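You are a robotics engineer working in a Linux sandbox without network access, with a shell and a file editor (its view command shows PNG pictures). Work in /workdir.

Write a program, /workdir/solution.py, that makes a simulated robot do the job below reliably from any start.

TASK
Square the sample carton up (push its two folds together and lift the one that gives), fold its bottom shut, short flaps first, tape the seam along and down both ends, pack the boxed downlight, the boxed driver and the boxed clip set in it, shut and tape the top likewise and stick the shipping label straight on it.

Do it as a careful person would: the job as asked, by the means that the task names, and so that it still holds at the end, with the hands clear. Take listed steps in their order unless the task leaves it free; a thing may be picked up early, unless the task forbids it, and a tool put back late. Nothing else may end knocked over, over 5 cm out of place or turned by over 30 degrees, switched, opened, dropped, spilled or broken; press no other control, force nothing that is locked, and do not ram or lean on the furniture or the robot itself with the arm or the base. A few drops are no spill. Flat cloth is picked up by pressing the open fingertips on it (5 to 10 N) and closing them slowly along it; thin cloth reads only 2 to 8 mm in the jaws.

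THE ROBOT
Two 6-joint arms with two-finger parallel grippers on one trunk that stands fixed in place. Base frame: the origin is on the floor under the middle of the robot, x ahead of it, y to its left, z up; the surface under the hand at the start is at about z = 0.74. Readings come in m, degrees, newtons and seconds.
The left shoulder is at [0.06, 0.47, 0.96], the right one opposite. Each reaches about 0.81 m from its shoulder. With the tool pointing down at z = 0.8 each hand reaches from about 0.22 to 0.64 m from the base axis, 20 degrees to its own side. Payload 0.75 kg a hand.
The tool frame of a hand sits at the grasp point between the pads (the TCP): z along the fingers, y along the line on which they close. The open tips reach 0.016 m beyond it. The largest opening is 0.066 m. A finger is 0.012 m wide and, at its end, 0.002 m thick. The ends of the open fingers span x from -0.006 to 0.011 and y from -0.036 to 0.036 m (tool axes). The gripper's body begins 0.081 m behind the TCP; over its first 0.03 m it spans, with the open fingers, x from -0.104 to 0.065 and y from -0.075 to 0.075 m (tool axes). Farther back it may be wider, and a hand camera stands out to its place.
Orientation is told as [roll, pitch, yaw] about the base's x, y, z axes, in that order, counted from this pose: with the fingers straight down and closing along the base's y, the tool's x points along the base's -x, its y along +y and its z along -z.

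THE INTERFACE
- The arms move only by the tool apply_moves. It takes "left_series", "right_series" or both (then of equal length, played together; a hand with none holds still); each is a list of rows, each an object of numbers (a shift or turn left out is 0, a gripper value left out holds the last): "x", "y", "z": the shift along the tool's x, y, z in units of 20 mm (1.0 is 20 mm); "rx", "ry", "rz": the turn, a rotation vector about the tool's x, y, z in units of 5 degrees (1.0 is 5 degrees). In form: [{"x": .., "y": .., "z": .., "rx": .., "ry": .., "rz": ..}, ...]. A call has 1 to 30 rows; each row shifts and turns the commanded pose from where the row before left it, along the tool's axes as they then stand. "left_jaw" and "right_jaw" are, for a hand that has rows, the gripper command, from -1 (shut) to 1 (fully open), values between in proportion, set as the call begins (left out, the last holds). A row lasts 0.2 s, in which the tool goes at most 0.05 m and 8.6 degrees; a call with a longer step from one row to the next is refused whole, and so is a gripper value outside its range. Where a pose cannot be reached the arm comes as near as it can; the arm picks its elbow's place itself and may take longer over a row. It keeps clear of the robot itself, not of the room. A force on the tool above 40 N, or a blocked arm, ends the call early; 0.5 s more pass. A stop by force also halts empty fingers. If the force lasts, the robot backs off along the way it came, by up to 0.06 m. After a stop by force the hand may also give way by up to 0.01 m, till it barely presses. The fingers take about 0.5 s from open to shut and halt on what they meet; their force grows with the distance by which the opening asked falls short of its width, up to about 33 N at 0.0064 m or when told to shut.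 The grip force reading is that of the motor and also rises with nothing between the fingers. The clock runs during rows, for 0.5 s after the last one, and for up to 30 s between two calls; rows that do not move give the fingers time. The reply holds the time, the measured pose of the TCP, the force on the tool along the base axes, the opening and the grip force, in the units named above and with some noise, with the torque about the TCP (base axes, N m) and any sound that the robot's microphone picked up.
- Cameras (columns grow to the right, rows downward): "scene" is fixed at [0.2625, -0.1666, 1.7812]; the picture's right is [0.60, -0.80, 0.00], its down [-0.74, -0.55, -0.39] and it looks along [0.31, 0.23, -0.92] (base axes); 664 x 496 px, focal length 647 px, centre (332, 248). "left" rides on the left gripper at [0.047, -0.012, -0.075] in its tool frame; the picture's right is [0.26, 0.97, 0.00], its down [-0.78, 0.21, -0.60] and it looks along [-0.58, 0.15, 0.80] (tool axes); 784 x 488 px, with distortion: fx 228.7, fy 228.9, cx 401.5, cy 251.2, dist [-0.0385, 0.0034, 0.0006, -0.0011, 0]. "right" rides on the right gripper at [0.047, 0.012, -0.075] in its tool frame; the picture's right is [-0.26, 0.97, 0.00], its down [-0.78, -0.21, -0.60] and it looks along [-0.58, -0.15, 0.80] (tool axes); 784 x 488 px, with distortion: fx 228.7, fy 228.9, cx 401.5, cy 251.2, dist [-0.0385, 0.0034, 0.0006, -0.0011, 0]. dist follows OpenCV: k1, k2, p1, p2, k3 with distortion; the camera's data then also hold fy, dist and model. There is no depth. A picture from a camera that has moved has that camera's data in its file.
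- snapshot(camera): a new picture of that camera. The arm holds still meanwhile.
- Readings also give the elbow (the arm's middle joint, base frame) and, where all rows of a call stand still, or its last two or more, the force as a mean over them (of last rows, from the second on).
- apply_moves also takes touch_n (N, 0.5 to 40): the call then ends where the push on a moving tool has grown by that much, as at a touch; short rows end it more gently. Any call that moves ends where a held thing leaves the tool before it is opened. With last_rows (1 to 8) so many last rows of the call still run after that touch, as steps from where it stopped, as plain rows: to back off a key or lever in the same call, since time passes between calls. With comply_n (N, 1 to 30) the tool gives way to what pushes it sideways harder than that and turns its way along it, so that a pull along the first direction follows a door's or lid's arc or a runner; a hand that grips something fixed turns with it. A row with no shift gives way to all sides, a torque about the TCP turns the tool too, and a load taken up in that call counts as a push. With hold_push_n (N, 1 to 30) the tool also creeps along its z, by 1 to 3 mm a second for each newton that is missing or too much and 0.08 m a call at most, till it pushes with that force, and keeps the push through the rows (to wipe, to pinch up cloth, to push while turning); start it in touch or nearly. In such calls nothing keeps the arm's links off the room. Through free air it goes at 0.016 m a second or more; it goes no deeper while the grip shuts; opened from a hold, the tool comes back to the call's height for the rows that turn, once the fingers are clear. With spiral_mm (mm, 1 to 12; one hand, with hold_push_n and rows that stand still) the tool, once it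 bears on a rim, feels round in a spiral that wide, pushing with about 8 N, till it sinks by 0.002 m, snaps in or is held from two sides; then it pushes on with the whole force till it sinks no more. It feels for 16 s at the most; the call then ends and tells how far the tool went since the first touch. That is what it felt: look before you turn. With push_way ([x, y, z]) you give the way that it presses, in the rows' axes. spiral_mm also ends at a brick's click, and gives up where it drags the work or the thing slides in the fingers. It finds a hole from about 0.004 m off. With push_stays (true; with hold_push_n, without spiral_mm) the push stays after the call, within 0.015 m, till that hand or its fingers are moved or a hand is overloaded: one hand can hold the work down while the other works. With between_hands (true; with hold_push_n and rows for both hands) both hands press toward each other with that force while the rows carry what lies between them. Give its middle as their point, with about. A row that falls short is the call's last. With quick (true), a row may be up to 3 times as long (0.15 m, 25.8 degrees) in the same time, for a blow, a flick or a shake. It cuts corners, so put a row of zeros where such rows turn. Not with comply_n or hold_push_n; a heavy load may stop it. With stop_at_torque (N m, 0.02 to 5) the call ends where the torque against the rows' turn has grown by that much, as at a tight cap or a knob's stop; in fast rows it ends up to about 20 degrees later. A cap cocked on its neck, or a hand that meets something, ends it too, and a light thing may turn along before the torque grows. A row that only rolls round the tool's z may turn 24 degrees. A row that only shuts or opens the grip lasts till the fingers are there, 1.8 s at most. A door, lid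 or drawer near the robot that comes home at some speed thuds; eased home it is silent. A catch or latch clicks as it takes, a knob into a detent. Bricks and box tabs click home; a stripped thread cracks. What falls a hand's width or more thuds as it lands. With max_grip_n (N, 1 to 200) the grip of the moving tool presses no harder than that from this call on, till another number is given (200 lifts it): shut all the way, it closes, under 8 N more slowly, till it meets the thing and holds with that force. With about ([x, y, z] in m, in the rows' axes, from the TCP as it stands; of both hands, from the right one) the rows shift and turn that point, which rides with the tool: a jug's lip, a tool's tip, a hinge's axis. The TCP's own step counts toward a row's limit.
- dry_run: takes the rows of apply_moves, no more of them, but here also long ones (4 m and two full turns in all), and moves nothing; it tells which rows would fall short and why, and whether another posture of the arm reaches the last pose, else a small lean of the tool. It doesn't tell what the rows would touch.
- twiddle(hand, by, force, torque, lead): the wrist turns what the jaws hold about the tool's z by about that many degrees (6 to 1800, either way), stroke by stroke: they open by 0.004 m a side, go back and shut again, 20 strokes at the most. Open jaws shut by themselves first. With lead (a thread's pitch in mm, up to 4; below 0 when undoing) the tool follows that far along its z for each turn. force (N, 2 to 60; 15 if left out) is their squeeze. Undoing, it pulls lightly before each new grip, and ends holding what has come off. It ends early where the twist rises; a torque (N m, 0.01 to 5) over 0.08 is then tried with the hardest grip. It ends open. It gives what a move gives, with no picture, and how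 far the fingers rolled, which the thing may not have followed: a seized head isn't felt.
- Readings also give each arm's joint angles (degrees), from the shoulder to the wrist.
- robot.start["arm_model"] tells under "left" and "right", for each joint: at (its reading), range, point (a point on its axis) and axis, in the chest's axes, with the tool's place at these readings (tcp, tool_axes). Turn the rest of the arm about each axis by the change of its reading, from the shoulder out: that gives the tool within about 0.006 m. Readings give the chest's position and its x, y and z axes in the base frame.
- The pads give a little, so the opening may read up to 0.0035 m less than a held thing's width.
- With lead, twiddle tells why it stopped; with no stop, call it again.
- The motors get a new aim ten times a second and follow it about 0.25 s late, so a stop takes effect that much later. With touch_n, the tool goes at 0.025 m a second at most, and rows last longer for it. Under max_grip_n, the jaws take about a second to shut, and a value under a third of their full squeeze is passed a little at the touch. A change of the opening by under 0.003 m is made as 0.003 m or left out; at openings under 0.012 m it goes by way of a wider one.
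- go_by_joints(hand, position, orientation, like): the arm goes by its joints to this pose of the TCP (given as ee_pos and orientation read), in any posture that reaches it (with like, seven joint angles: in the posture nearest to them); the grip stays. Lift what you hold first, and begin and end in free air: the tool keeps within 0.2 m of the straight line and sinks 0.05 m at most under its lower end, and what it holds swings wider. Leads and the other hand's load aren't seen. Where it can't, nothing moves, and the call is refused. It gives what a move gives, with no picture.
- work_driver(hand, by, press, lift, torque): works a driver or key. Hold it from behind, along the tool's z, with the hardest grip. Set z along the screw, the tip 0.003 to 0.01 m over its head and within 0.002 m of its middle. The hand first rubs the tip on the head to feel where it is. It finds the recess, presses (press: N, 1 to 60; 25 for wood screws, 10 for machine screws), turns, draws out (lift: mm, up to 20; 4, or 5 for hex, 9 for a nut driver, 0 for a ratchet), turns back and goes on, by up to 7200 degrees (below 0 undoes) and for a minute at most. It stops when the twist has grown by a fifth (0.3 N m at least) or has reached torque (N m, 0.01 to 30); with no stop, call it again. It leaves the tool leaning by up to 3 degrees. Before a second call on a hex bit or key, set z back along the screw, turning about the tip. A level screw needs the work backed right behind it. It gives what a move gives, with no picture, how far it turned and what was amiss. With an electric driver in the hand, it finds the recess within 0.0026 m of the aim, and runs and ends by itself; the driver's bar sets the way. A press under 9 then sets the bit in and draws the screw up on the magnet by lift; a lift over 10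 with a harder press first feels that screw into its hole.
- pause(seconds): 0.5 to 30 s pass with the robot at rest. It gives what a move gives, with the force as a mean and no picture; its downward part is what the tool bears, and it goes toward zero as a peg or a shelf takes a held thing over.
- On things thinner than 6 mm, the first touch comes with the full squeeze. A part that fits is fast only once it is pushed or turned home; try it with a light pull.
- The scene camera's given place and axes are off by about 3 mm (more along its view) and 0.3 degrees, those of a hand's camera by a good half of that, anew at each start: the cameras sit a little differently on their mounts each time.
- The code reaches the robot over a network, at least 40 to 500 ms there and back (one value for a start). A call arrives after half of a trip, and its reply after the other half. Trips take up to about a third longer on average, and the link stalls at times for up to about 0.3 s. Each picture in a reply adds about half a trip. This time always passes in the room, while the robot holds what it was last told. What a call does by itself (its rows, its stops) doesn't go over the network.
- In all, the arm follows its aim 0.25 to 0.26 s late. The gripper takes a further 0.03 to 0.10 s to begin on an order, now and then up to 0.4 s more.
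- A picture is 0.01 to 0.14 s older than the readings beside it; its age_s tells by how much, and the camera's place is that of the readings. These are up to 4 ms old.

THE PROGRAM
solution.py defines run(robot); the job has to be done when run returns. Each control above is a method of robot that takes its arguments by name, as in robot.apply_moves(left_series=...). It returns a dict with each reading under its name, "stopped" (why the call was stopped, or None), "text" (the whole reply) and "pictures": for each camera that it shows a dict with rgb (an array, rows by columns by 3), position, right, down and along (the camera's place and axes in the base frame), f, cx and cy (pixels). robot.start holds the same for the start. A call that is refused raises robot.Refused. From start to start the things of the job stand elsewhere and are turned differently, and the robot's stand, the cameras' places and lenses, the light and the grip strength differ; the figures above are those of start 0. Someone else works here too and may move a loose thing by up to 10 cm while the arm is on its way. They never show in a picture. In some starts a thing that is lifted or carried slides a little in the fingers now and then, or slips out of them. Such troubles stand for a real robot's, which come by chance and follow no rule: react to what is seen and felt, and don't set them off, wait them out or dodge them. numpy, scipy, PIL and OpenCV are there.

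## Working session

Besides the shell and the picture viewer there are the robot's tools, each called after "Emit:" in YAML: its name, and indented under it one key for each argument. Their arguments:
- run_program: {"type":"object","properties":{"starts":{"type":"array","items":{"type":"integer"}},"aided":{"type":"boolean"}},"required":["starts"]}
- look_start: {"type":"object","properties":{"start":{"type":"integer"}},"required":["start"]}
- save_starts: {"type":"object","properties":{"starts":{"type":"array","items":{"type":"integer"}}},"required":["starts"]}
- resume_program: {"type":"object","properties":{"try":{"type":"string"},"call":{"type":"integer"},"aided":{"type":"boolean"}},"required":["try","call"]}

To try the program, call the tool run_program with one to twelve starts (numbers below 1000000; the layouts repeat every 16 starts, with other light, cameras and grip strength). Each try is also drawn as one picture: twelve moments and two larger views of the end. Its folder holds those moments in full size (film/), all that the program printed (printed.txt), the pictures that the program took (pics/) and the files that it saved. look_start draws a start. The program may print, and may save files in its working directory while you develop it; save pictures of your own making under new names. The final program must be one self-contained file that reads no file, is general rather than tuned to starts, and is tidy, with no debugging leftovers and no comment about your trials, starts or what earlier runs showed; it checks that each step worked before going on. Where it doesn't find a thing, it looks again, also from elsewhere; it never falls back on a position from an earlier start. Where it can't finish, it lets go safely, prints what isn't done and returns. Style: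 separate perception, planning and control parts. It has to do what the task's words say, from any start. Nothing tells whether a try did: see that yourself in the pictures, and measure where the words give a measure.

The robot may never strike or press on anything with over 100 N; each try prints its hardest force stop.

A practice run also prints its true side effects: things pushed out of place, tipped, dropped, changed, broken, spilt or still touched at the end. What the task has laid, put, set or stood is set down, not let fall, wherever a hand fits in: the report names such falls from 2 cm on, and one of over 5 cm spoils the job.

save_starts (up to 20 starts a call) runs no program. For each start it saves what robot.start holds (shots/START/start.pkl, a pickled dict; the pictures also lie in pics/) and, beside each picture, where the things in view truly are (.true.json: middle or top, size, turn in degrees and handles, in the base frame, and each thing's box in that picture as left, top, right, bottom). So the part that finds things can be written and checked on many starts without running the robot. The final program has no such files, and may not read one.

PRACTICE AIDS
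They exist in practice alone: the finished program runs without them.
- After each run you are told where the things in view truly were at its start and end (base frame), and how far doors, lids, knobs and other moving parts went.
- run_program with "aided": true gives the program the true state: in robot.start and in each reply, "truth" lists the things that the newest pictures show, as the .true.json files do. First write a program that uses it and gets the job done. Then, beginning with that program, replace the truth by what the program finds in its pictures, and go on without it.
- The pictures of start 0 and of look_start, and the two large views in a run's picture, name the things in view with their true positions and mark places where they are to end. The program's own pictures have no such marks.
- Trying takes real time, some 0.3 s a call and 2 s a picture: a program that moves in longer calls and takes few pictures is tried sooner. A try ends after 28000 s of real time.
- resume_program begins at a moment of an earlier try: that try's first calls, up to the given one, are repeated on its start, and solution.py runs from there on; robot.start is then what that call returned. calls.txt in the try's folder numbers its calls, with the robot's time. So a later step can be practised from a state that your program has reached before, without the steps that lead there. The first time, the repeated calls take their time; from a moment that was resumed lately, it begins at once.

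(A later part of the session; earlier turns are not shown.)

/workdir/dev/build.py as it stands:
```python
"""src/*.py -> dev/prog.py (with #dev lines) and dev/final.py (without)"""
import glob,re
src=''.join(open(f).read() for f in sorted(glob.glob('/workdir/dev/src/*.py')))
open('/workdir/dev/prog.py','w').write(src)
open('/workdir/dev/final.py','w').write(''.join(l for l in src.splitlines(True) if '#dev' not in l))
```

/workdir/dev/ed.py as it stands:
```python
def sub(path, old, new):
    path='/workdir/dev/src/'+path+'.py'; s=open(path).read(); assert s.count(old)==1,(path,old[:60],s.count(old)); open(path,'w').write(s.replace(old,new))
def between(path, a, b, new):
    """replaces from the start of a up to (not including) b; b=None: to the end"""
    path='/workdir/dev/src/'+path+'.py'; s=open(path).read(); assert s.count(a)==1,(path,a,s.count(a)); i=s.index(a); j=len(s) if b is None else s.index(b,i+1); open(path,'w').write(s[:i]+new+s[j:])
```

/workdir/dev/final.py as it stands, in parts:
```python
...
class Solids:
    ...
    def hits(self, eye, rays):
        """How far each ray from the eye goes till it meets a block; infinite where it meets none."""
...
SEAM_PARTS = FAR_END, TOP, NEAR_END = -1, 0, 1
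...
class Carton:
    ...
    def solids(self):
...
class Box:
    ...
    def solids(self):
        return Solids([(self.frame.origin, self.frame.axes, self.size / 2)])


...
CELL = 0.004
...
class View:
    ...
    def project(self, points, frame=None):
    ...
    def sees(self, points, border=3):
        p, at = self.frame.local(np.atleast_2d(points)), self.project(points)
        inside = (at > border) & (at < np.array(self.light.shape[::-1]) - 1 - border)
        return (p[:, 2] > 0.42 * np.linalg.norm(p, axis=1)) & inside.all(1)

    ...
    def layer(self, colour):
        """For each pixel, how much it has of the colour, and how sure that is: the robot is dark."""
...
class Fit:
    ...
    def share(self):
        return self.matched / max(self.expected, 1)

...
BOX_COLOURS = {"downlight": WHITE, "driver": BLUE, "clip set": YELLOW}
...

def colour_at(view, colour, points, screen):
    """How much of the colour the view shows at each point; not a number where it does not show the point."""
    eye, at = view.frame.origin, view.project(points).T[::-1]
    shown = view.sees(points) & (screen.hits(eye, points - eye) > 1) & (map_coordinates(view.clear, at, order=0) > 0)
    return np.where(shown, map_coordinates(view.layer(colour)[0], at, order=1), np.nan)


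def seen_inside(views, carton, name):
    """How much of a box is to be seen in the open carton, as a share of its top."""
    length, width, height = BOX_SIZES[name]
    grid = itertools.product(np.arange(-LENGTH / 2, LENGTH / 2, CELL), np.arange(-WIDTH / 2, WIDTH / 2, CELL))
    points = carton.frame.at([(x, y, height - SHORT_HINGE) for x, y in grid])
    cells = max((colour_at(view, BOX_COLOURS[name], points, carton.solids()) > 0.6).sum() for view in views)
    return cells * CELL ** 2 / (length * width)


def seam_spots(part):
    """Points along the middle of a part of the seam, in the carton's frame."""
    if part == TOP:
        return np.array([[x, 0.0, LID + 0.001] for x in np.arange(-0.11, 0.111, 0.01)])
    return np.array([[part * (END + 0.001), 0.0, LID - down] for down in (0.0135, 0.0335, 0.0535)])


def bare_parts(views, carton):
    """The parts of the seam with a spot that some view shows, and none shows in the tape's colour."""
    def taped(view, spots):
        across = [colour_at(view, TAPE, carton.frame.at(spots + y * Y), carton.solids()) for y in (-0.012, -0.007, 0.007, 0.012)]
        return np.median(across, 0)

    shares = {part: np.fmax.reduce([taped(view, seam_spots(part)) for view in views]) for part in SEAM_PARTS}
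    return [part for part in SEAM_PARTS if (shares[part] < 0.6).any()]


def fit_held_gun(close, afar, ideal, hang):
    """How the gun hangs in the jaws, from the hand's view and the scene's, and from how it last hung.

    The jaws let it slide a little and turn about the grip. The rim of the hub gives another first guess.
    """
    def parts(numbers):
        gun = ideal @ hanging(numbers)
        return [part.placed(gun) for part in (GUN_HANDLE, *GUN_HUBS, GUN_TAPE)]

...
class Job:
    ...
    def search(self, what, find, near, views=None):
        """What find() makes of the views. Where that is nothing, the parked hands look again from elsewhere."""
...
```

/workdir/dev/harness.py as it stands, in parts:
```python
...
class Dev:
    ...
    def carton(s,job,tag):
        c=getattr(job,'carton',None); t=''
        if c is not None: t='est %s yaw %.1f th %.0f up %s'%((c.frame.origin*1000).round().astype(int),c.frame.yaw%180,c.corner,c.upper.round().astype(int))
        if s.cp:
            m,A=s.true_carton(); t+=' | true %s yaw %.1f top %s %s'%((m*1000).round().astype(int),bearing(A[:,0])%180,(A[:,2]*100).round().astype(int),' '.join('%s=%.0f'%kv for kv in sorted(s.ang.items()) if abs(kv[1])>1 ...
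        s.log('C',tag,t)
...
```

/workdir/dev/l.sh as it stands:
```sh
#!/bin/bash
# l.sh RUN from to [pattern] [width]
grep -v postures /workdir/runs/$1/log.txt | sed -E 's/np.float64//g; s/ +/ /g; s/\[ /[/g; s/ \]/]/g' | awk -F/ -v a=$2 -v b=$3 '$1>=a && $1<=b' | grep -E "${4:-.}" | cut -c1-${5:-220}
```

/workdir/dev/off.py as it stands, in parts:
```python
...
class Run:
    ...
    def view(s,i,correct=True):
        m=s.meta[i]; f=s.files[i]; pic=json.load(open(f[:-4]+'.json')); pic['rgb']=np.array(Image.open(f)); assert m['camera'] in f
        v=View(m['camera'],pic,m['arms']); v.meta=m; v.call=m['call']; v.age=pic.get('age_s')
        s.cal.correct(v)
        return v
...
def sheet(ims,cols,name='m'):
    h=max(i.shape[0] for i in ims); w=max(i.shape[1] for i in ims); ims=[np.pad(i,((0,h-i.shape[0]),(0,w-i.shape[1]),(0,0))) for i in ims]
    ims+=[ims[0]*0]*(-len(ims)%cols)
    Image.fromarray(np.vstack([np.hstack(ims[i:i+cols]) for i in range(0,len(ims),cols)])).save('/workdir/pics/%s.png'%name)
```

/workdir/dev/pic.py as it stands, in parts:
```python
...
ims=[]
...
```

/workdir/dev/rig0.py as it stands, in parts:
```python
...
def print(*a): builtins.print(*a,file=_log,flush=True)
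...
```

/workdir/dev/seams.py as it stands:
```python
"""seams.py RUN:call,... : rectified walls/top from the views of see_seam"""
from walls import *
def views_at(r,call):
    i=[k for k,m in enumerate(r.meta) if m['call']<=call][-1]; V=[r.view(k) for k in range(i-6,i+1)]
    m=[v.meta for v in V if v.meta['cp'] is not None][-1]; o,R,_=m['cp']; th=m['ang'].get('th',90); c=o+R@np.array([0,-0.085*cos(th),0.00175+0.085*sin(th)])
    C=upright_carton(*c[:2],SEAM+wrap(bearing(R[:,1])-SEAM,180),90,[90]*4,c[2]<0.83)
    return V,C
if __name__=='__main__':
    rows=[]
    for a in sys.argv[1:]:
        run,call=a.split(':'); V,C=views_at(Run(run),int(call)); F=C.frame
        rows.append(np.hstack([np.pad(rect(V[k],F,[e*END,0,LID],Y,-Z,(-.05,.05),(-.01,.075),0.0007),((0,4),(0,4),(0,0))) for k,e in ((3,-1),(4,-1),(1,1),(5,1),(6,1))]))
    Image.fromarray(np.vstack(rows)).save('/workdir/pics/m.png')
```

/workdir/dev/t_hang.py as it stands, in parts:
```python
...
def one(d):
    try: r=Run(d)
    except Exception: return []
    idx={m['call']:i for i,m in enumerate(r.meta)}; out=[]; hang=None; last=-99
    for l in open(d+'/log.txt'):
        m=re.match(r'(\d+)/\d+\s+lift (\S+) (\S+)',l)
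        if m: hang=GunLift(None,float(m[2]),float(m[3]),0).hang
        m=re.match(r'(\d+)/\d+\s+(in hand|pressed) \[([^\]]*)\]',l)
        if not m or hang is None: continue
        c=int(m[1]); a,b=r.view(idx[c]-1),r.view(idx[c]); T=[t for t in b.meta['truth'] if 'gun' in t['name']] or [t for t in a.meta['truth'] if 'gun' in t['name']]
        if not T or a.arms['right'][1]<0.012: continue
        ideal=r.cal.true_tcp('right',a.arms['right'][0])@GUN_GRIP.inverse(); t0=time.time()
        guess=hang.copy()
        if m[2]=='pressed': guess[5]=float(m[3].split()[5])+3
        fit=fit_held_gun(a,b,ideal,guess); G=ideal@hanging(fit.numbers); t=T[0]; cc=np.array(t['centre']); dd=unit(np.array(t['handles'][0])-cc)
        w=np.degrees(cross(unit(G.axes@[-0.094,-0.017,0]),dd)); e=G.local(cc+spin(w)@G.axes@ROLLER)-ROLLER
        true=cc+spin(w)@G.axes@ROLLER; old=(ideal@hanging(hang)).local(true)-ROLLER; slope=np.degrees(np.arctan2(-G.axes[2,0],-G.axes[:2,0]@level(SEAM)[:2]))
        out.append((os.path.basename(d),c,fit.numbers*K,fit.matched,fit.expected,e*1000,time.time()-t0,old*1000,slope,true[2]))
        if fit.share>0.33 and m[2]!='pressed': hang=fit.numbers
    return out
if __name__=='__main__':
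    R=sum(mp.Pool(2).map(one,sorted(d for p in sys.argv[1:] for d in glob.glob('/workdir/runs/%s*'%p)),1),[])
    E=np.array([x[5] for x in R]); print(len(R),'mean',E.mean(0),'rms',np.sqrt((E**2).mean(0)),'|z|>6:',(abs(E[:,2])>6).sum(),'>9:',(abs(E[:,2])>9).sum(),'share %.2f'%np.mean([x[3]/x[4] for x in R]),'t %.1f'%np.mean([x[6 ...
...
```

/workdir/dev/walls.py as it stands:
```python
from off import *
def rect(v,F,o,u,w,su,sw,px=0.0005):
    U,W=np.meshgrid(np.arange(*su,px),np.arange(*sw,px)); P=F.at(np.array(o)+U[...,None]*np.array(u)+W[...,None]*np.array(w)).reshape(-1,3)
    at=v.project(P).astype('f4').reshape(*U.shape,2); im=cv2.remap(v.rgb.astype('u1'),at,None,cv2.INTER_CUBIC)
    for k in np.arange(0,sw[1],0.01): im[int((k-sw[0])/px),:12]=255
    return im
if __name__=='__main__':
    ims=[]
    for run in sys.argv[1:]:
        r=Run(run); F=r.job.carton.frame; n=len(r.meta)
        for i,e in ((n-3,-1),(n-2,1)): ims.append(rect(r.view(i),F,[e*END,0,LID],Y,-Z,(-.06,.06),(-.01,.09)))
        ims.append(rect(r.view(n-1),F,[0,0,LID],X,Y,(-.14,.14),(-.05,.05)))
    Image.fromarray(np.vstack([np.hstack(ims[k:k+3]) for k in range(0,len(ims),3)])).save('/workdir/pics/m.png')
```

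```bash
cd /workdir; cat > dev/t_seam.py <<'E'
from seams import *
import re
def value_at(view,image,points,screen):
    eye, at = view.frame.origin, view.project(points).T[::-1]
    shown = view.sees(points) & (screen.hits(eye, points - eye) > 1) & (map_coordinates(view.clear, at, order=0) > 0)
    return np.where(shown, map_coordinates(image, at, order=1), np.nan)
import warnings; warnings.simplefilter('ignore')
for d in sorted(glob.glob('/workdir/runs/%s*'%sys.argv[1])):
    r=Run(d); L=[(int(l.split('/')[0]),l) for l in open(d+'/log.txt') if re.search(r'  seam \[',l)]
    for call,l in L[:int(sys.argv[2])]+L[-1:]:
        V,C=views_at(r,call); S=C.solids(); out=[]
        for part in (FAR_END,NEAR_END,TOP):
            sp=seam_spots(part); rows=[]
            for v in V:
                im=v.chroma.sum(2); g=lambda ys:[value_at(v,im,C.frame.at(sp+y*Y),S) for y in ys]
                rows.append(np.median(g((-0.012,-0.007,0.007,0.012)),0)-np.nanmedian(g((-0.05,-0.04,0.04,0.05)),0))
            rows=np.array(rows)
            if part==TOP: out.append('top min %d'%(100*np.nanmin(np.nanmax(rows,0))))
            else: out.append(' '.join('/'.join('%d'%(100*x) for x in col if x==x) for col in rows.T))
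        o=re.findall(r'\[(.*?)\]',re.sub(' +',' ',l))
        print(d[-2:],call,' | '.join(out),'  old',o[0],'|',o[2])
E
./py dev/t_seam.py 095 2 2>&1 | cut -c1-200
```

```text
14 438 1/3 50/46 33/30 | 54/92/87/93 69/88/84/88 65/84/78/83 | top min 57   old  58 100 100 | 96 90 97
14 556 3/3 45/49 34/25 | 50/92/90/92 68/86/82/87 66/85/81/83 | top min 57   old  56 100 100 | 99 83 94
14 1417 40/49 35/48 46/51 | 38/71/77/79 51/66/73/74 37/42/57/59 | top min 59   old 100 100 100 |  97 100 100
15 449 0/0 0/0 49/53 | 63/90/86/89 63/88/81/88 5/54/18/14 | top min 59   old  57 58 100 | 99 99 96
15 570 44/52 42/48 42/48 | 65/91/86/91 64/89/83/89 5/56/21/13 | top min 58   old 100 100 100 | 99 94 98
15 1245 49/43/50 42/48 45/49 | 5/33/40/65 27/3/0/0 28/48/53/60 | top min 60   old 100 100 100 | 100 46 100
17 420 37/49 36/47 39/47 | 93/88/91 85/81/81 84/73/76 | top min 56   old 100 100 100 | 30 64 83
17 541 38/54 38/51 40/51 | 93/89/89 92/86/82 86/77/79 | top min 56   old 100 100 100 | 29 51 62
17 1049 37/38/48 37/42 45/45 | 70/70/78 61/67/73 60/57/59 | top min 58   old 100 100 100 | 100 100 100
t2 468 52/46 46/45 44/46 | 61/91/89/92 59/86/86/89 32/69/72/74 | top min 56   old 100 100 100 | 100 100 89
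t2 844 40/42/50 43/46 50/52 | 41/68/69/82 38/61/68/75 34/54/55/60 | top min 58   old 100 100 100 |  94 94 100
t2 844 40/42/50 43/46 50/52 | 41/68/69/82 38/61/68/75 34/54/55/60 | top min 58   old 100 100 100 |  94 94 100
21 409 10/39/59 40/54 44/53 | 95/89/89/85 96/94/94/83 93/59/44/32 | top min 59   old 100 100 100 | 32 51 86
21 542 39/55 40/53 41/49 | 95/89/94/85 96/88/93/78 94/53/47/38 | top min 57   old 100 100 100 | 31 51 88
21 661 39/57 38/50 37/46 | 94/92/91/90 92/86/88/81 91/57/49/39 | top min 57   old 100 100 100 | 22 49 65
t4 457 55/47 53/49 50/48 | 36/61/89/89 2/29/13/6 0/-1/0/0 | top min 60   old 100 100 100 | 93 88 48
t4 578 57/46 52/46 47/46 | 40/81/95 33/55/81/87 2/27/7/5 | top min 60   old 100 100 100 | 95 93 85
t4 1198 42/42/49 35/46 25/26 | 8/23/27/36 21/3/3/2 27/46/49/59 | top min 60   old 100 100 100 | 99 55 99
42 434 52/47 46/45 42/45 | 30/94/95/90 23/91/88/83 20/51/78/73 | top min 62   old 100 100 100 | 82 66 75
42 812 44/43/51 38/45 45/46 | 18/61/70/76 6/55/65/71 2/51/54/58 | top min 61   old 100 100 100 |  99 100 100
42 812 44/43/51 38/45 45/46 | 18/61/70/76 6/55/65/71 2/51/54/58 | top min 61   old 100 100 100 |  99 100 100
t5 409 19/37/53 38/51 38/48 | 58/92/92/91 56/88/90/86 15/49/37/25 | top min 60   old 100 100 100 | 100 100 99
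t5 815 44/39/48 -6/34/43 41/45 | 42/65/80/74 35/56/75/67 32/45/54/54 | top min 61   old 100 100 100 |  95 99 100
t5 815 44/39/48 -6/34/43 41/45 | 42/65/80/74 35/56/75/67 32/45/54/54 | top min 61   old 100 100 100 |  95 99 100
t7 475 38/54 42/49 27/17 | 41/88/99/93 28/1/-1/-1 6/0/-2/0 | top min 62   old 100 100 100 | 68 48 48
t7 629 37/52 38/48 28/22 | 42/89/87/95 37/88/82/85 27/90/82/75 | top min 62   old 100 100 100 | 84 71 57
t7 674 32/51 35/48 29/18 | 40/89/95/90 40/88/81/93 28/85/84/82 | top min 62   old 100 100 100 | 82 73 56
t8 407 53/46 48/45 29/31 | 38/91/93/87 42/88/87/82 35/84/82/78 | top min 56   old 100 100 100 | 94 94 70
t8 810 27/40/47 37/43 49/50 | 29/73/79/82 14/2/0/0 19/40/53/56 | top min 58   old 100 100 100 |  83 58 100
t8 924 27/39/47 32/43 48/51 | 31/73/76/79 28/67/73/73 23/61/59/63 | top min 58   old 100 100 100 |  80 95 100
t9 442 51/49 44/46 0/1 | 41/94/91/94 41/89/81/86 11/65/71/72 | top min 60   old 100 100 60 | 91 93 83
t9 832 49/41/48 40/43 48/49 | 30/64/74/79 23/60/68/71 16/43/56/59 | top min 59   old 100 100 100 | 100 100 99
t9 832 49/41/48 40/43 48/49 | 30/64/74/79 23/60/68/71 16/43/56/59 | top min 59   old 100 100 100 | 100 100 99
```

```bash
cd /workdir; ./py dev/seams.py 095_start15:449 095_start4:578 095_start5:409 095_start9:442 095_start14:438 095_start7:475; sed -n '/^def rect/,/^$/p' dev/walls.py | head
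```

```text
def rect(v,F,o,u,w,su,sw,px=0.0005):
    U,W=np.meshgrid(np.arange(*su,px),np.arange(*sw,px)); P=F.at(np.array(o)+U[...,None]*np.array(u)+W[...,None]*np.array(w)).reshape(-1,3)
    at=v.project(P).astype('f4').reshape(*U.shape,2); im=cv2.remap(v.rgb.astype('u1'),at,None,cv2.INTER_CUBIC)
    for k in np.arange(0,sw[1],0.01): im[int((k-sw[0])/px),:12]=255
    return im
if __name__=='__main__':
    ims=[]
    for run in sys.argv[1:]:
        r=Run(run); F=r.job.carton.frame; n=len(r.meta)
        for i,e in ((n-3,-1),(n-2,1)): ims.append(rect(r.view(i),F,[e*END,0,LID],Y,-Z,(-.06,.06),(-.01,.09)))
```

View /workdir/pics/m.png

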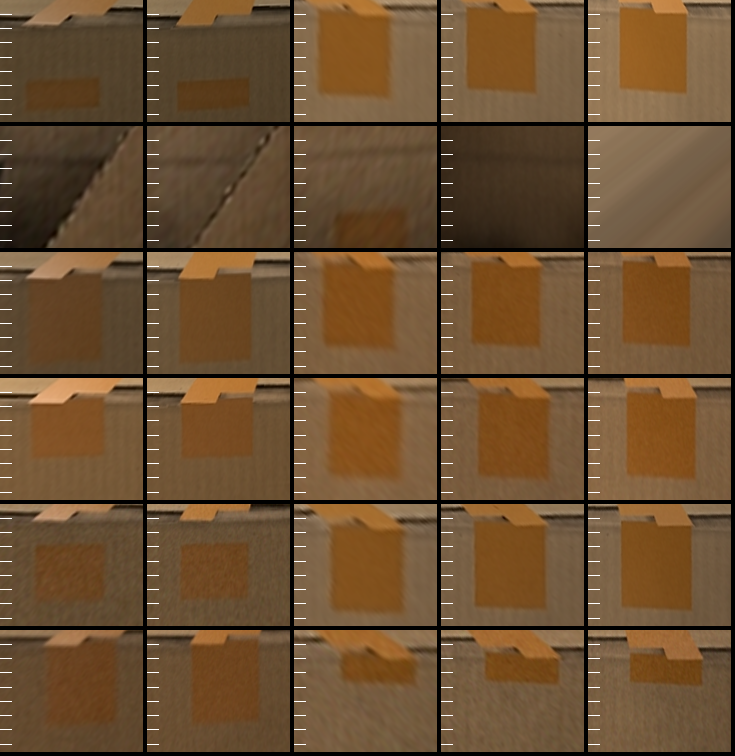

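```bash
cd /workdir; cat > /tmp/e.py <<'E'
from ed import *
between('30_perception','def colour_at','def seen_inside','''def shown_at(view, image, points, screen):
    """What an image made from the view holds at these points; masked where the view does not show them."""
    eye, at = view.frame.origin, view.project(points).T[::-1]
    shown = view.sees(points) & (screen.hits(eye, points - eye) > 1) & (map_coordinates(view.clear, at, order=0) > 0)
    return np.ma.array(map_coordinates(image, at, order=1), mask=~shown)


''')
sub('30_perception','''    cells = max((colour_at(view, BOX_COLOURS[name], points, carton.solids()) > 0.6).sum() for view in views)
    return cells * CELL ** 2 / (length * width)''','''    shares = [shown_at(view, view.layer(BOX_COLOURS[name])[0], points, carton.solids()) for view in views]
    return max((share.filled(0) > 0.6).sum() for share in shares) * CELL ** 2 / (length * width)''')
sub('30_perception','(0.0135, 0.0335, 0.0535)','(0.012, 0.031, 0.05)')
between('30_perception','def bare_parts','def fit_held_gun','''def bare_parts(views, carton):
    """The parts of the seam with a spot that is seen to be hardly more orange than the card beside it."""
    def orange(view, spots, aside):
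        across = [carton.frame.at(spots + y * Y) for y in np.r_[aside, np.negative(aside)]]
        return np.ma.median(np.ma.stack([shown_at(view, view.chroma.sum(2), points, carton.solids()) for points in across]), 0)

    def contrasts(spots):
        seen = [orange(view, spots, (0.006, 0.012)) - orange(view, spots, (0.04, 0.05)) for view in views]
        return np.ma.median(np.ma.stack(seen), 0)

    DEV.log("   seam", *[(contrasts(seam_spots(part)) * 100).filled(-99).astype(int) for part in SEAM_PARTS])  #dev
    return [part for part in SEAM_PARTS if (contrasts(seam_spots(part)) < 0.18).filled(False).any()]


''')
E
./py /tmp/e.py; python3 dev/build.py; grep -n colour_at dev/src/*.py
cat > dev/t_seam.py <<'E'
from seams import *
import re
class D:
    def log(s,*a): s.a=a
    def __getattr__(s,n): return lambda *a,**k:None
for d in sorted(glob.glob('/workdir/runs/%s*'%sys.argv[1])):
    r=Run(d); L=[(int(l.split('/')[0]),l) for l in open(d+'/log.txt') if re.search(r'  seam \[',l)]
    out=[]
    for call,l in L[:1]+L[-1:]:
        V,C=views_at(r,call); prog.DEV=D(); b=bare_parts(V,C); a=prog.DEV.a; out.append('%s %d %s %s'%(a[1],a[2].min(),a[3],b))
    print(d[-2:],' ; '.join(out))
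E
./py dev/t_seam.py 095 2>&1 | cut -c1-200; dev/l.sh 095_start1 290 2000 . 200 | grep -v "  in hand\|SETTLE" | head -40
```

```text
t1 
14 [ 0 46 44] 45 [90 85 82] [-1] ; [40 42 47] 43 [74 71 39] []
15 [ 0  0 54] 45 [88 84 61] [-1] ; [55 45 44] 45 [47  0 52] [1]
17 [43 42 41] 45 [93 84 84] [] ; [40 39 45] 48 [69 68 60] []
t2 [49 47 44] 43 [91 87 81] [] ; [43 45 50] 43 [69 65 56] []
21 [40 47 48] 50 [89 90 80] [] ; [40 43 43] 51 [90 87 77] []
t4 [53 50 48] 46 [76 35  0] [1] ; [46 41 14] 52 [38  0 52] [-1, 1]
42 [50 47 45] 50 [92 86 76] [] ; [47 44 24] 52 [66 62 53] []
t5 [38 44 44] 52 [92 85 69] [] ; [45 36 40] 49 [72 63 51] []
t7 [46 46 41] 46 [93  2 -1] [1] ; [42 41 40] 46 [88 87 83] []
t8 [49 46 44] 45 [89 85 80] [] ; [40 41 52] 43 [75 70 63] []
t9 [50 45  0] 46 [91 86 80] [-1] ; [49 42 45] 46 [69 64 55] []
294/610 C onward est [385 -43 876] yaw 151.2 th 92 up [99 99 0 0] | true [382 -43 877] yaw 151.6 top [0 0 -100] bb=72 lb=94 rb=93 th=89
294/610 l [310 24 949] miss [0 -1 4 -1 0 0] F [0 5 2] op 3 q [83 41 80 -70 93 45] |
305/663 C seen 128/142 doubt 0.5 [121, 83] [] est [383 -43 876] yaw 150.4 th 91 up [99 99 1 45] | true [382 -44 876] yaw 150.6 top [0 0 -100] bb=72 lb=94 rb=93 th=89
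313/680 C first est [383 -43 876] yaw 150.4 th 91 up [99 99 1 45] | true [380 -46 876] yaw 152.9 top [0 0 -100] bb=88 lb=94 rb=93 th=88
313/680 l [349 -14 962] miss [-7 -5 1 0 0 -1] F [-1 1 21] op 62 q [46 16 110 107 32 -48] |
322/700 C longs est [383 -43 876] yaw 150.4 th 91 up [99 99 1 45] | true [383 -43 876] yaw 152.9 top [0 0 -100] bb=90 bt=4 fb=90 ft=-2 lb=94 rb=93 th=88
322/700 l [341 -31 935] miss [-7 -7 3 0 0 -2] F [-4 3 15] op 65 q [67 24 84 -24 45 54] | r [362 -70 933] miss [2 -2 0 0 0 -1] F [2 0 11] op 0 q [49 10 107 21 29 34] |
330/710 C seen 141/157 doubt 0.5 [133, 141, 105, 90, 78] [(-544, 1136), (-1711, 1863)] est [384 -44 876] yaw 154.2 th 92 up [90 90 90 92] | true [384 -41 876] yaw 153.0 top [0 0 -100] bb=90 bt=5 fb=90
330/710 held l [342 -29 936] miss [-6 -5 0 0 0 -1] F [0 -3 16] op 65 q [67 24 85 -24 45 54] |
331/712 === MARK before tape
333/712 T est [450. -435. 769.] -6 red tape gun [451 -434 769] yaw -6.0 tilt 0
333/712 lift 10 7 -20 8.465320092976725
338/720 T est [447. -435. 769.] -6 red tape gun [451 -434 769] yaw -6.0 tilt 0
338/720 lift 10 7 -20 8.596762279076955
343/730 at gun l [342 -28 935] miss [-6 -5 0 0 0 -1] F [1 -3 15] op 65 q [67 24 85 -24 46 54] | r [394 -444 747] miss [0 -1 1 0 0 0] F [-7 -1 10] op 44 q [-1 26 120 -166 -44 -9] |
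348/739 in hand [-2.2 -0.1 0.8 -8.2 -32.9 -8.1] 0 9
353/749 in hand [-2.2 -0.1 0.8 -8.1 -32.7 -8.4] 0 44
359/760 G ready true [-135 -23 -149] est [-141 4 -38] aim [-142 5 -40] turn [-1. 5.8 6.9] F [1 3 -5] tw -0.60 op 20.7 box [384 -40 876] 153 q [23 27 93 -49 -47 60]
364/768 STOPPED stopped in row 4 (right hand): the held thing left the tool; the commanded pose is now the measured one
365/769 TROUBLE Trouble a move was stopped: stopped in row 4 (right hand): the held thing left the tool; the commanded pose is now the measured one seal:2588 tape_seam:2742 tape_wall:2679 press_on_wal
365/769 l [340 -29 936] miss [-8 -6 1 0 0 -1] F [0 -3 10] op 66 q [67 24 84 -23 46 54] | r [442 -67 942] miss [0 0 0 0 0 0] F [0 -1 -1] op 0 q [26 24 95 -52 -42 82] |
377/789 C seen 102/113 doubt 0.5 [81, 85, 94, 96, 82] [(259, 511), (104, 915), (365, 413), (-628, 932)] est [380 -37 876] yaw 152.7 th 92 up [90 90 54 55] | true [379 -36 876] yaw 152.8 top [0 0 -100]
385/806 C first est [380 -37 876] yaw 152.7 th 92 up [90 90 54 55] | true [379 -38 876] yaw 153.4 top [0 0 -100] bb=88 fb=53 lb=94 rb=93 th=88
385/806 l [343 -8 962] miss [-9 -4 1 0 -1 -2] F [-2 0 20] op 62 q [47 15 113 113 30 -52] |
392/822 C longs est [380 -37 876] yaw 152.7 th 92 up [90 90 54 55] | true [380 -36 876] yaw 153.0 top [0 0 -100] bb=90 bt=3 fb=90 ft=-2 lb=94 rb=93 th=88
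392/822 l [334 -27 935] miss [-10 -8 3 0 0 -2] F [-2 -1 15] op 65 q [68 24 85 -25 46 57] | r [357 -62 933] miss [-1 1 0 0 0 0] F [2 2 7] op 0 q [50 11 106 23 31 31] |
400/832 C seen 145/160 doubt 0.5 [137, 117, 102, 84, 117] [(-870, 894), (-1330, 1372), (-726, 746)] est [382 -37 876] yaw 153.5 th 92 up [90 90 90 90] | true [381 -35 876] yaw 153.0 top [0 0 -100] bb=
400/832 held l [334 -25 936] miss [-10 -6 0 0 0 -2] F [2 -5 16] op 65 q [68 23 85 -25 47 57] |
401/834 === MARK before tape
403/834 ELSEWHERE tape gun right 145/160 doubt 0.5 [137, 117, 102, 84, 117] [(-870, 894), (-1330, 1372), (-726, 746)]
414/866 TROUBLE Trouble the tape gun is not to be seen take_gun:2608 see_gun:2217 search:2182
414/866 l [335 -24 936] miss [-9 -5 0 0 0 -2] F [-1 -1 16] op 65 q [67 23 86 -25 47 57] |
417/893 C seen 149/166 doubt 0.5 [140] [] est [382 -36 876] yaw 153.9 th 92 up [90 90 90 90] | true [381 -34 876] yaw 152.9 top [0 0 -100] bb=90 bt=4 fb=90 ft=-3 lb=94 rb=93 th=88
419/893 ELSEWHERE tape gun right 149/166 doubt 0.5 [140] []
430/926 TROUBLE Trouble the tape gun is not to be seen take_gun:2608 see_gun:2217 search:2182
430/926 l [335 -23 935] miss [-9 -4 0 0 0 -2] F [-1 -1 17] op 65 q [67 23 86 -25 47 57] |
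433/954 C seen 146/164 doubt 0.5 [137] [] est [382 -36 876] yaw 153.5 th 92 up [90 90 90 90] | true [382 -33 876] yaw 152.8 top [0 0 -100] bb=90 bt=4 fb=90 ft=-3 lb=93 rb=93 th=88
435/954 ELSEWHERE tape gun right 146/164 doubt 0.5 [137] []
446/986 TROUBLE Trouble the tape gun is not to be seen take_gun:2608 see_gun:2217 search:2182
446/986 l [336 -23 935] miss [-9 -4 0 0 0 -2] F [0 0 17] op 65 q [67 23 86 -25 47 57] |
```

```bash
cd /workdir; cat dev/pic.py; grep -n "call\|snapshot" runs/095_start1/calls.txt | sed -n 1,3p; sed -n 340,366p runs/095_start1/calls.txt | cut -c1-100; ./py - <<'E'
from off import *
r=Run('095_start1'); ims=[]
for i,m in enumerate(r.meta):
    if 344<=m['call']<=378: 
        v=r.view(i); print(m['call'],m['camera'],m['arms']['right'][1],[(t['centre'],t.get('tilt'),t.get('yaw')) for t in m['truth'] if 'gun' in t['name']]); ims.append(cv2.resize(v.rgb.astype('u1'),(520,340)))
sheet(ims[:9],3)
E
```

```text
"""pic.py RUN call[,call..] [x y w] : scene (or other) pictures taken at/after these calls, cropped"""
import sys,glob,json,os
from PIL import Image
d=sorted(glob.glob('/workdir/runs/%s*'%sys.argv[1]))[-1]
snaps=[int(l.split()[0]) for l in open(d+'/calls.txt') if 'snapshot' in l]
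F=[f for f in sorted(glob.glob(d+'/pics/*.png'),key=lambda f:int(os.path.basename(f).split('_')[0])) if not os.path.basename(f).startswith('000')]
snaps=snaps[len(snaps)-len(F):]
x,y,w=map(int,sys.argv[3:6]) if len(sys.argv)>3 else (220,200,280)
ims=[]
for c in map(int,sys.argv[2].split(',')):
    k=next(i for i,s in enumerate(snaps) if s>=c); im=Image.open(F[k]); print(snaps[k],F[k])
    ims.append(im.crop((x,y,x+w,y+w)).resize((460,460),Image.BICUBIC) if 'scene' in F[k] else im.crop((150,0,638,488)).resize((460,460)))
o=Image.new('RGB',(460*len(ims),460)); [o.paste(m,(460*i,0)) for i,m in enumerate(ims)]; o.save('/workdir/pics/m.png')
1:1 0.1 s snapshot
5:5 6.3 s snapshot
6:6 6.5 s snapshot
340 724.3 s apply_moves
341 725.7 s apply_moves
342 727.1 s apply_moves
343 729.5 s apply_moves
344 731.1 s apply_moves
345 737.7 s apply_moves
346 739.2 s pause
347 739.3 s snapshot
348 739.5 s snapshot
349 746.5 s apply_moves
350 747.9 s apply_moves
351 749.4 s pause
352 749.5 s snapshot
353 749.6 s snapshot
354 754.2 s apply_moves
355 755.6 s apply_moves
356 757.0 s apply_moves
357 758.4 s apply_moves
358 759.9 s pause
359 760.0 s snapshot
360 761.2 s apply_moves
361 763.4 s apply_moves
362 764.8 s apply_moves
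363 766.2 s apply_moves
364 768.0 s apply_moves
365 769.4 s apply_moves
366 771.2 s apply_moves
351 right 0.0218 [([0.341, -0.018, 1.089], 89, -34.0)]
352 scene 0.0218 [([0.341, -0.018, 1.089], 89, -34.0)]
355 scene 0.0218 [([0.309, 0.002, 1.089], 90, -29.0)]
360 right 0.0218 [([0.185, 0.067, 1.05], 90, -29.0)]
361 scene 0.0218 [([0.185, 0.067, 1.05], 90, -29.0)]
367 scene 0.0218 [([0.191, 0.074, 1.034], 91, -28.0)]
372 right 0.0253 [([0.199, 0.066, 1.032], 92, -29.0)]
373 scene 0.0253 [([0.199, 0.066, 1.032], 92, -28.0)]
376 scene 0.0262 [([0.198, 0.067, 1.036], 92, -29.0)]
```

View /workdir/pics/m.png

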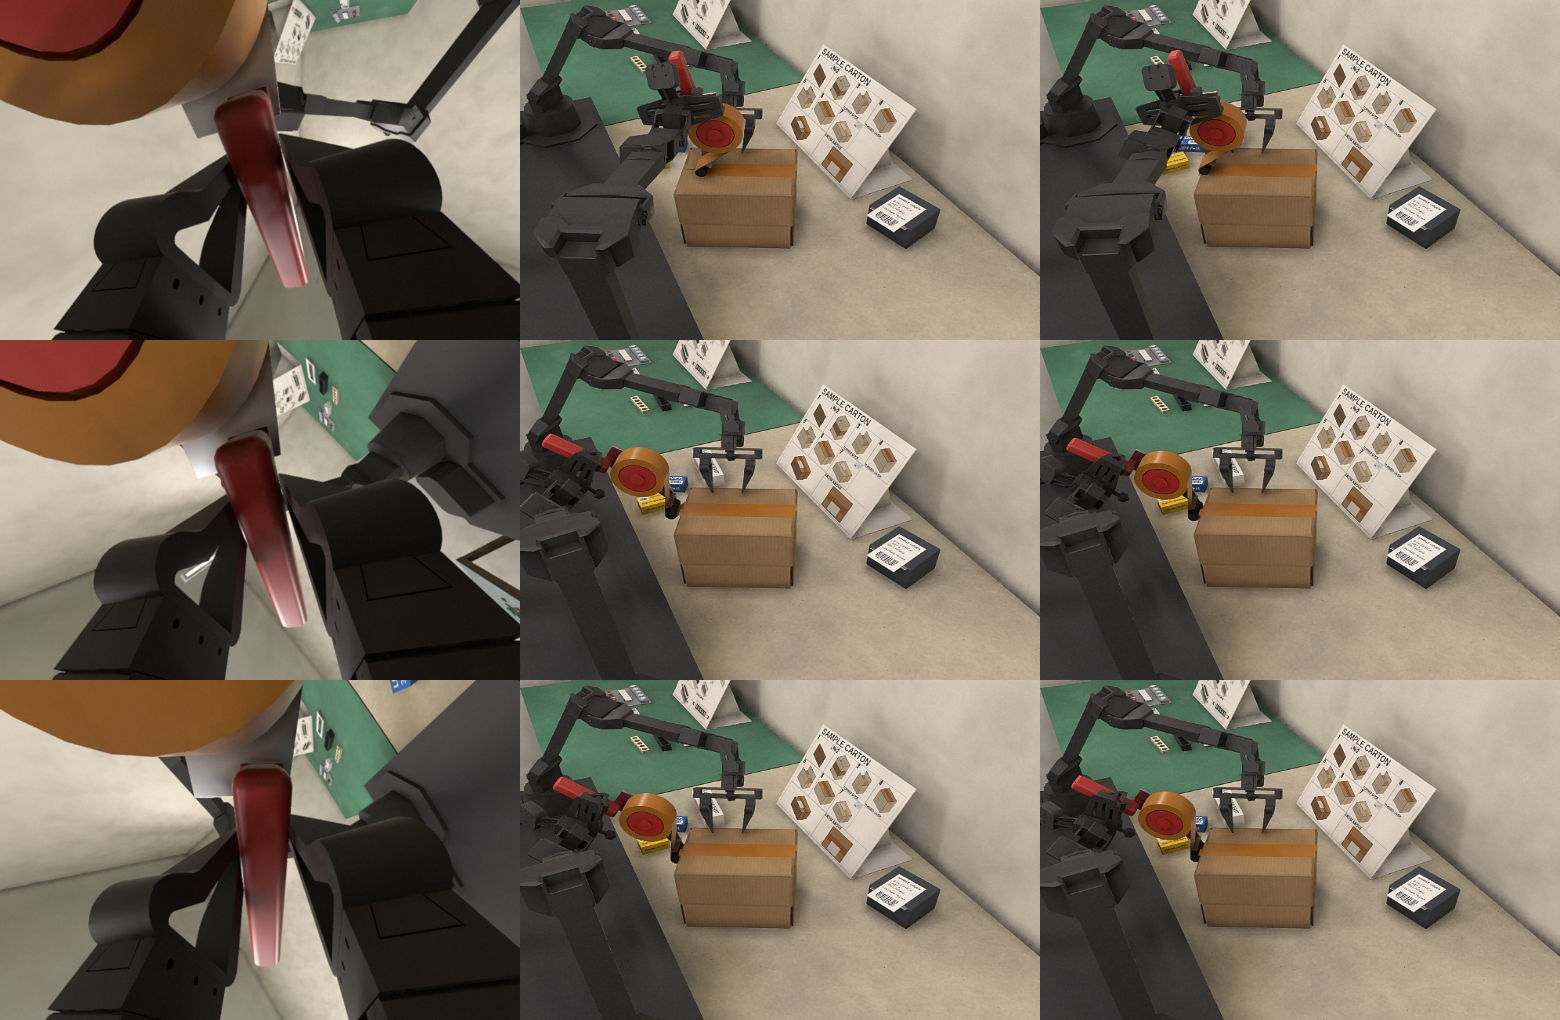

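```bash
cd /workdir; sed -i "s#^def rundir(r): .*#def rundir(r): return r if r.startswith('/') else '/workdir/runs/'+r if os.path.isdir('/workdir/runs/'+r) else sorted(glob.glob('/workdir/runs/%s*'%r))[-1]#" dev/off.py; sed -i "s#^d=sorted(glob.glob('/workdir/runs/%s\*'%sys.argv\[1\]))\[-1\]#d=sorted(glob.glob('/workdir/runs/%s*'%sys.argv[1]))[0]#" dev/pic.py; ./py - <<'E'
from off import *
r=Run('095_start1'); ims=[]
for i,m in enumerate(r.meta):
    if m['call'] in (347,348,352,353,359,375,376,377) or 366<m['call']<378 and m['camera']=='scene': 
        v=r.view(i); print(m['call'],m['camera'],m['arms']['right'][1],[(t['centre'],t.get('tilt'),t.get('yaw')) for t in m['truth'] if 'gun' in t['name']]); ims.append(cv2.resize(v.rgb.astype('u1'),(450,300)))
sheet(ims[:6],3)
E
sed -n '/^def fit_held_gun/,$p' dev/src/30_perception.py; grep -n "GUN_\|ROLLER\|^def hanging\|^def lying_gun" dev/src/20_shapes.py; sed -n '/^def hanging/,/^$/p;/^def lying_gun/,/^$/p' dev/src/20_shapes.py
```

```text
347 right 0.0224 [([0.572, -0.507, 0.941], 93, -24.0)]
348 scene 0.0224 [([0.572, -0.507, 0.941], 93, -24.0)]
352 right 0.0199 [([0.59, -0.133, 0.91], 95, 133.0)]
353 scene 0.0199 [([0.59, -0.133, 0.91], 95, 133.0)]
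359 scene 0.0207 [([0.583, -0.13, 0.908], 96, 126.0)]
375 scene 0.015 []
376 left 0.015 []
377 right 0.015 []
def fit_held_gun(close, afar, ideal, hang):
    """How the gun hangs in the jaws, from the hand's view and the scene's, and from how it last hung.

    The jaws let it slide a little and turn about the grip. The rim of the hub gives another first guess.
    """
    def parts(numbers):
        gun = ideal @ hanging(numbers)
        return [part.placed(gun) for part in (GUN_HANDLE, *GUN_HUBS, GUN_TAPE)]

    def rim_misses(numbers):
        gun = ideal @ hanging(numbers)
        eye, ways = gun.local(close.frame.origin), close.rays(rim) @ gun.axes
        spots = eye + ways * (math.copysign(TAPE_HALF, eye[2]) - eye[2]) / ways[:, 2:]
        return np.r_[(np.hypot(*(spots[:, :2] - ROLL).T) - HUB_RADIUS) / 0.001, (numbers - hang) / spread]

    def refined(guess, reaches):
        return fit_outline([close, afar], [GLOSSY_RED, HUB, HUB, TAPE], parts, guess, spread, reaches)

    close.clear[:] = 1
    spread = np.array([0.005, 0.001, 0.003, 4, 6, 5])
    blobs = cv2.findContours((close.layer(HUB)[0] > 0.5).astype(np.uint8), cv2.RETR_EXTERNAL, cv2.CHAIN_APPROX_NONE)[0]
    rim = max((blob[:, 0] for blob in blobs if blob[:, 0, 1].min() < 3), key=len, default=np.zeros((0, 2)))
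    rim = rim[rim.min(1) > 3][::6]
    guesses = [hang, least_squares(rim_misses, hang, x_scale=spread, loss="soft_l1").x] if len(rim) > 15 else [hang]
    fits = [refined(guess, (30, 16, 8, 7)) for guess in guesses]
    if max(fit.share for fit in fits) < 0.55:
        fits += [refined(np.array([out, 0, -0.002, 0, droop, pry]), (30, 16, 8, 7))
                 for (out, droop), pry in itertools.product(((0.0, 0), (0.012, 12)), (-20, -12, -4, 4, 12))]
    fit = refined(max(fits, key=lambda fit: fit.merit).numbers, (12, 8, 7))
    DEV.guesses = [np.r_[f.numbers, f.matched] for f in sorted(fits, key=lambda f: -f.merit)[:3]]  #dev
    return fit
191:GUN_HALF_WIDTH = 0.029
192:GUN_GRIP = Frame([-0.05, -0.0162, -0.008], turn(Z, 180) @ DOWN)
193:ROLLER, ROLLER_RADIUS = np.array([0.1425, -0.0515, 0.0]), 0.011
195:GUN_HANDLE = Solids([block([-0.152, -0.0264, -0.0147], [-0.024, -0.006, 0.0147])])
196:GUN_HUBS = [Solids(disc(*ROLL, HUB_RADIUS, z - 0.0005, z + 0.0005, 12)) for z in (TAPE_HALF, -TAPE_HALF)]
197:GUN_ROLL = Solids(disc(*ROLL, ROLL_RADIUS, -TAPE_HALF, TAPE_HALF, 12))
198:GUN_TAPE = GUN_ROLL + Solids(disc(*ROLLER[:2], ROLLER_RADIUS, -TAPE_HALF, TAPE_HALF, 4) + [
200:GUN_BULK = GUN_HANDLE + GUN_ROLL + Solids([block([-0.03, -0.03, -0.029], [0.09, 0.01, 0.025]),
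204:def hanging(slip):
206:    return Frame(GUN_GRIP.origin).nudged(slip) @ Frame(-GUN_GRIP.origin)
209:def lying_gun(x, y, yaw, over=False):
210:    return Frame([x, y, TABLE + GUN_HALF_WIDTH], turn(Z, yaw) @ turn(X, 180 * over))
def hanging(slip):
    """The gun against where it would be if ideally held, after a shift and a turn about the grip."""
    return Frame(GUN_GRIP.origin).nudged(slip) @ Frame(-GUN_GRIP.origin)

def lying_gun(x, y, yaw, over=False):
    return Frame([x, y, TABLE + GUN_HALF_WIDTH], turn(Z, yaw) @ turn(X, 180 * over))
```

View /workdir/pics/m.png

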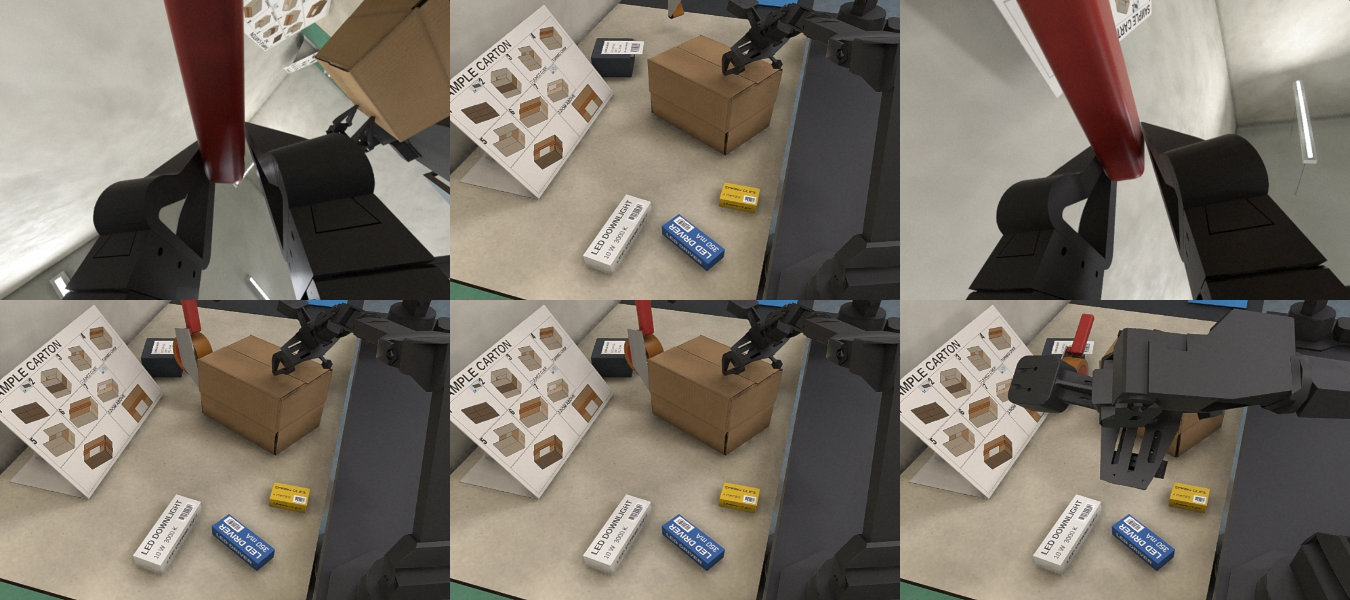

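```bash
cd /workdir; dev/l.sh 095_start7 330 2000 "in hand|TROUBLE|STOPPED|T est|lift|lay |G back|MARK|OPENING|HEARD.*thud" 190 | head -60; for d in runs/0[6-9]*; do n=$(grep -cE "held thing left|thud|not in the hand" $d/log.txt 2>/dev/null); [ "${n:-0}" -gt 0 ] && echo -n "$(basename $d):$n "; done
```

```text
331/762 in hand [3.6 0.9 2.6 -5.7 7.6 -0.9] 112 213
336/773 in hand [5.1 -0.6 1.8 -6. 7.6 -0.5] 135 228
352/792 in hand [7.8 -1. 2. -5. 14.7 5.3] 155 258
374/821 in hand [10.9 -0.5 1.8 -4.4 17.8 4.3] 120 220
394/857 in hand [11. -0.4 1.8 -4.3 17.4 3.6] 109 218
403/871 in hand [11.1 1. 0.8 -2.8 17.8 0.6] 133 307
417/892 in hand [10.8 -1.6 3.3 5.5 8.5 -9.5] 131 259
443/933 in hand [10.5 -1.9 4.9 4.4 10.4 -0.9] 133 225
444/933 G back true [-112 153 68] est [-105 156 68] aim [-108 155 67] turn [-0.2 1.2 0.4] F [3 2 -6] tw 0.21 op 19.6 box [390 -47 876] 153 q [23 -23 119 -99 -42 65]
444/933 lay 9.080627286010099
456/961 T est [366. -586. 769.] 13 red tape gun [369 -586 769] yaw 13.0 tilt 0
476/993 === MARK before again [1]
486/1007 T est [366. -586. 769.] 13 red tape gun [369 -586 769] yaw 13.0 tilt 0
486/1007 lift 16 0 -50 9.915799642142929
491/1016 T est [366. -587. 769.] 13 red tape gun [369 -586 769] yaw 13.0 tilt 0
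491/1016 lift 16 0 -50 9.858515180963195
499/1032 in hand [2.7 0.5 3.6 -6.7 0.7 -0.1] 107 215
504/1042 in hand [0. 3.5 -2.2 2.4 3.7 0.1] 128 236
522/1078 in hand [0.5 3.5 -2.4 1.7 3.4 0.5] 100 198
531/1092 in hand [8.4 1.4 0.5 -3.7 2.2 0.1] 111 306
555/1131 in hand [2.7 0.6 3.8 8.3 -7. -3.7] 149 221
556/1131 G back true [-62 183 64] est [-58 182 65] aim [-59 184 65] turn [0.1 -0.6 0.6] F [2 3 -6] tw 0.15 op 21.1 box [390 -48 876] 153 q [27 -26 128 -73 -34 52]
556/1131 lay 9.278121466499101
567/1157 T est [453. -643. 769.] -18 red tape gun [377 -234 1145] yaw -63.0 tilt 82
567/1157 TROUBLE Trouble the tape gun does not lie in its place return_gun:2635
573/1157 T est [453. -643. 769.] -18 red tape gun [377 -234 1145] yaw -63.0 tilt 82
576/1157 T est [453. -643. 769.] -18 red tape gun [377 -234 1145] yaw -63.0 tilt 82
576/1157 lift 13 7 -35 8.5152485062315
582/1172 T est [453. -641. 769.] -18 red tape gun [456 -641 769] yaw -18.0 tilt 0
582/1172 lift 13 7 -35 8.491080052276857
590/1188 in hand [0.9 0.8 1.3 -3.9 1.7 -0.3] 108 209
592/1188 in hand [0.5 0.6 1.2 -4. 1.7 -0.3] 108 209
593/1188 G back true [-489 533 -30] est [-491 526 -31] aim [-492 527 -29] turn [0.2 -1. 0.2] F [-5 2 -8] tw 0.23 op 21.7 box [389 -48 876] 153 q [-42 18 117 -63 -80 -8]
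593/1188 lay 2.964669021291911
594/1199 STOPPED stopped in row 13 (right hand): the held thing left the tool; the commanded pose is now the measured one
594/1199 TROUBLE Trouble a move was stopped: stopped in row 13 (right hand): the held thing left the tool; the commanded pose is now the measured one return_gun:2632 put_gun_back:2650 move:1
604/1209 T est [561. -554. 769.] 108 red tape gun [534 -684 1030] yaw -58.0 tilt 98
607/1209 T est [547. -481. 769.] -86 red tape gun [534 -684 1030] yaw -58.0 tilt 98
607/1209 lift 13 7 -20 -2.1048232770353934
607/1209 TROUBLE OutOfReach the tape gun lies so that it cannot be taken return_gun:2631 take_gun:2609 plan_gun_lift:2603
607/1209 TROUBLE OutOfReach the tape gun lies so that it cannot be taken seal:2588 tape_seam:2751 persist:2107 return_gun:2631 take_gun:2609
639/1261 T est [547. -481. 769.] -86 red tape gun [551 -481 769] yaw -86.0 tilt 0
639/1261 lift 13 7 -20 -2.1288449486430636
639/1261 TROUBLE OutOfReach the tape gun lies so that it cannot be taken take_gun:2609 plan_gun_lift:2603
643/1261 T est [547. -481. 769.] -86 red tape gun [551 -481 769] yaw -86.0 tilt 0
643/1261 lift 13 7 -20 -2.101626960769295
643/1261 TROUBLE OutOfReach the tape gun lies so that it cannot be taken take_gun:2609 plan_gun_lift:2603
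647/1261 T est [547. -481. 769.] -86 red tape gun [551 -481 769] yaw -86.0 tilt 0
647/1261 lift 13 7 -20 -2.1324884416111445
647/1261 TROUBLE OutOfReach the tape gun lies so that it cannot be taken take_gun:2609 plan_gun_lift:2603
647/1261 TROUBLE OutOfReach the tape gun lies so that it cannot be taken seal:2588 tape_seam:2735 persist:2107 take_gun:2609 plan_gun_lift:2603
682/1316 T est [547. -481. 769.] -86 red tape gun [551 -481 769] yaw -86.0 tilt 0
682/1316 lift 13 7 -20 -2.107747605401471
682/1316 TROUBLE OutOfReach the tape gun lies so that it cannot be taken take_gun:2609 plan_gun_lift:2603
686/1316 T est [547. -481. 769.] -86 red tape gun [551 -481 769] yaw -86.0 tilt 0
686/1316 lift 13 7 -20 -2.121839741117583
686/1316 TROUBLE OutOfReach the tape gun lies so that it cannot be taken take_gun:2609 plan_gun_lift:2603
690/1316 T est [547. -481. 769.] -86 red tape gun [551 -481 769] yaw -86.0 tilt 0
690/1316 lift 13 7 -20 -2.0926627182711854
690/1316 TROUBLE OutOfReach the tape gun lies so that it cannot be taken take_gun:2609 plan_gun_lift:2603
060_start11:2 070_start11:2 086_start13:2 090_start1:2 090_start17:4 091_start0:1 091_start3:1 091_start4:2 091_start7:2 091_start8:2 095_start1:3 095_start15:2 095_start2:1 095_start5:1 095_start7:2 
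```

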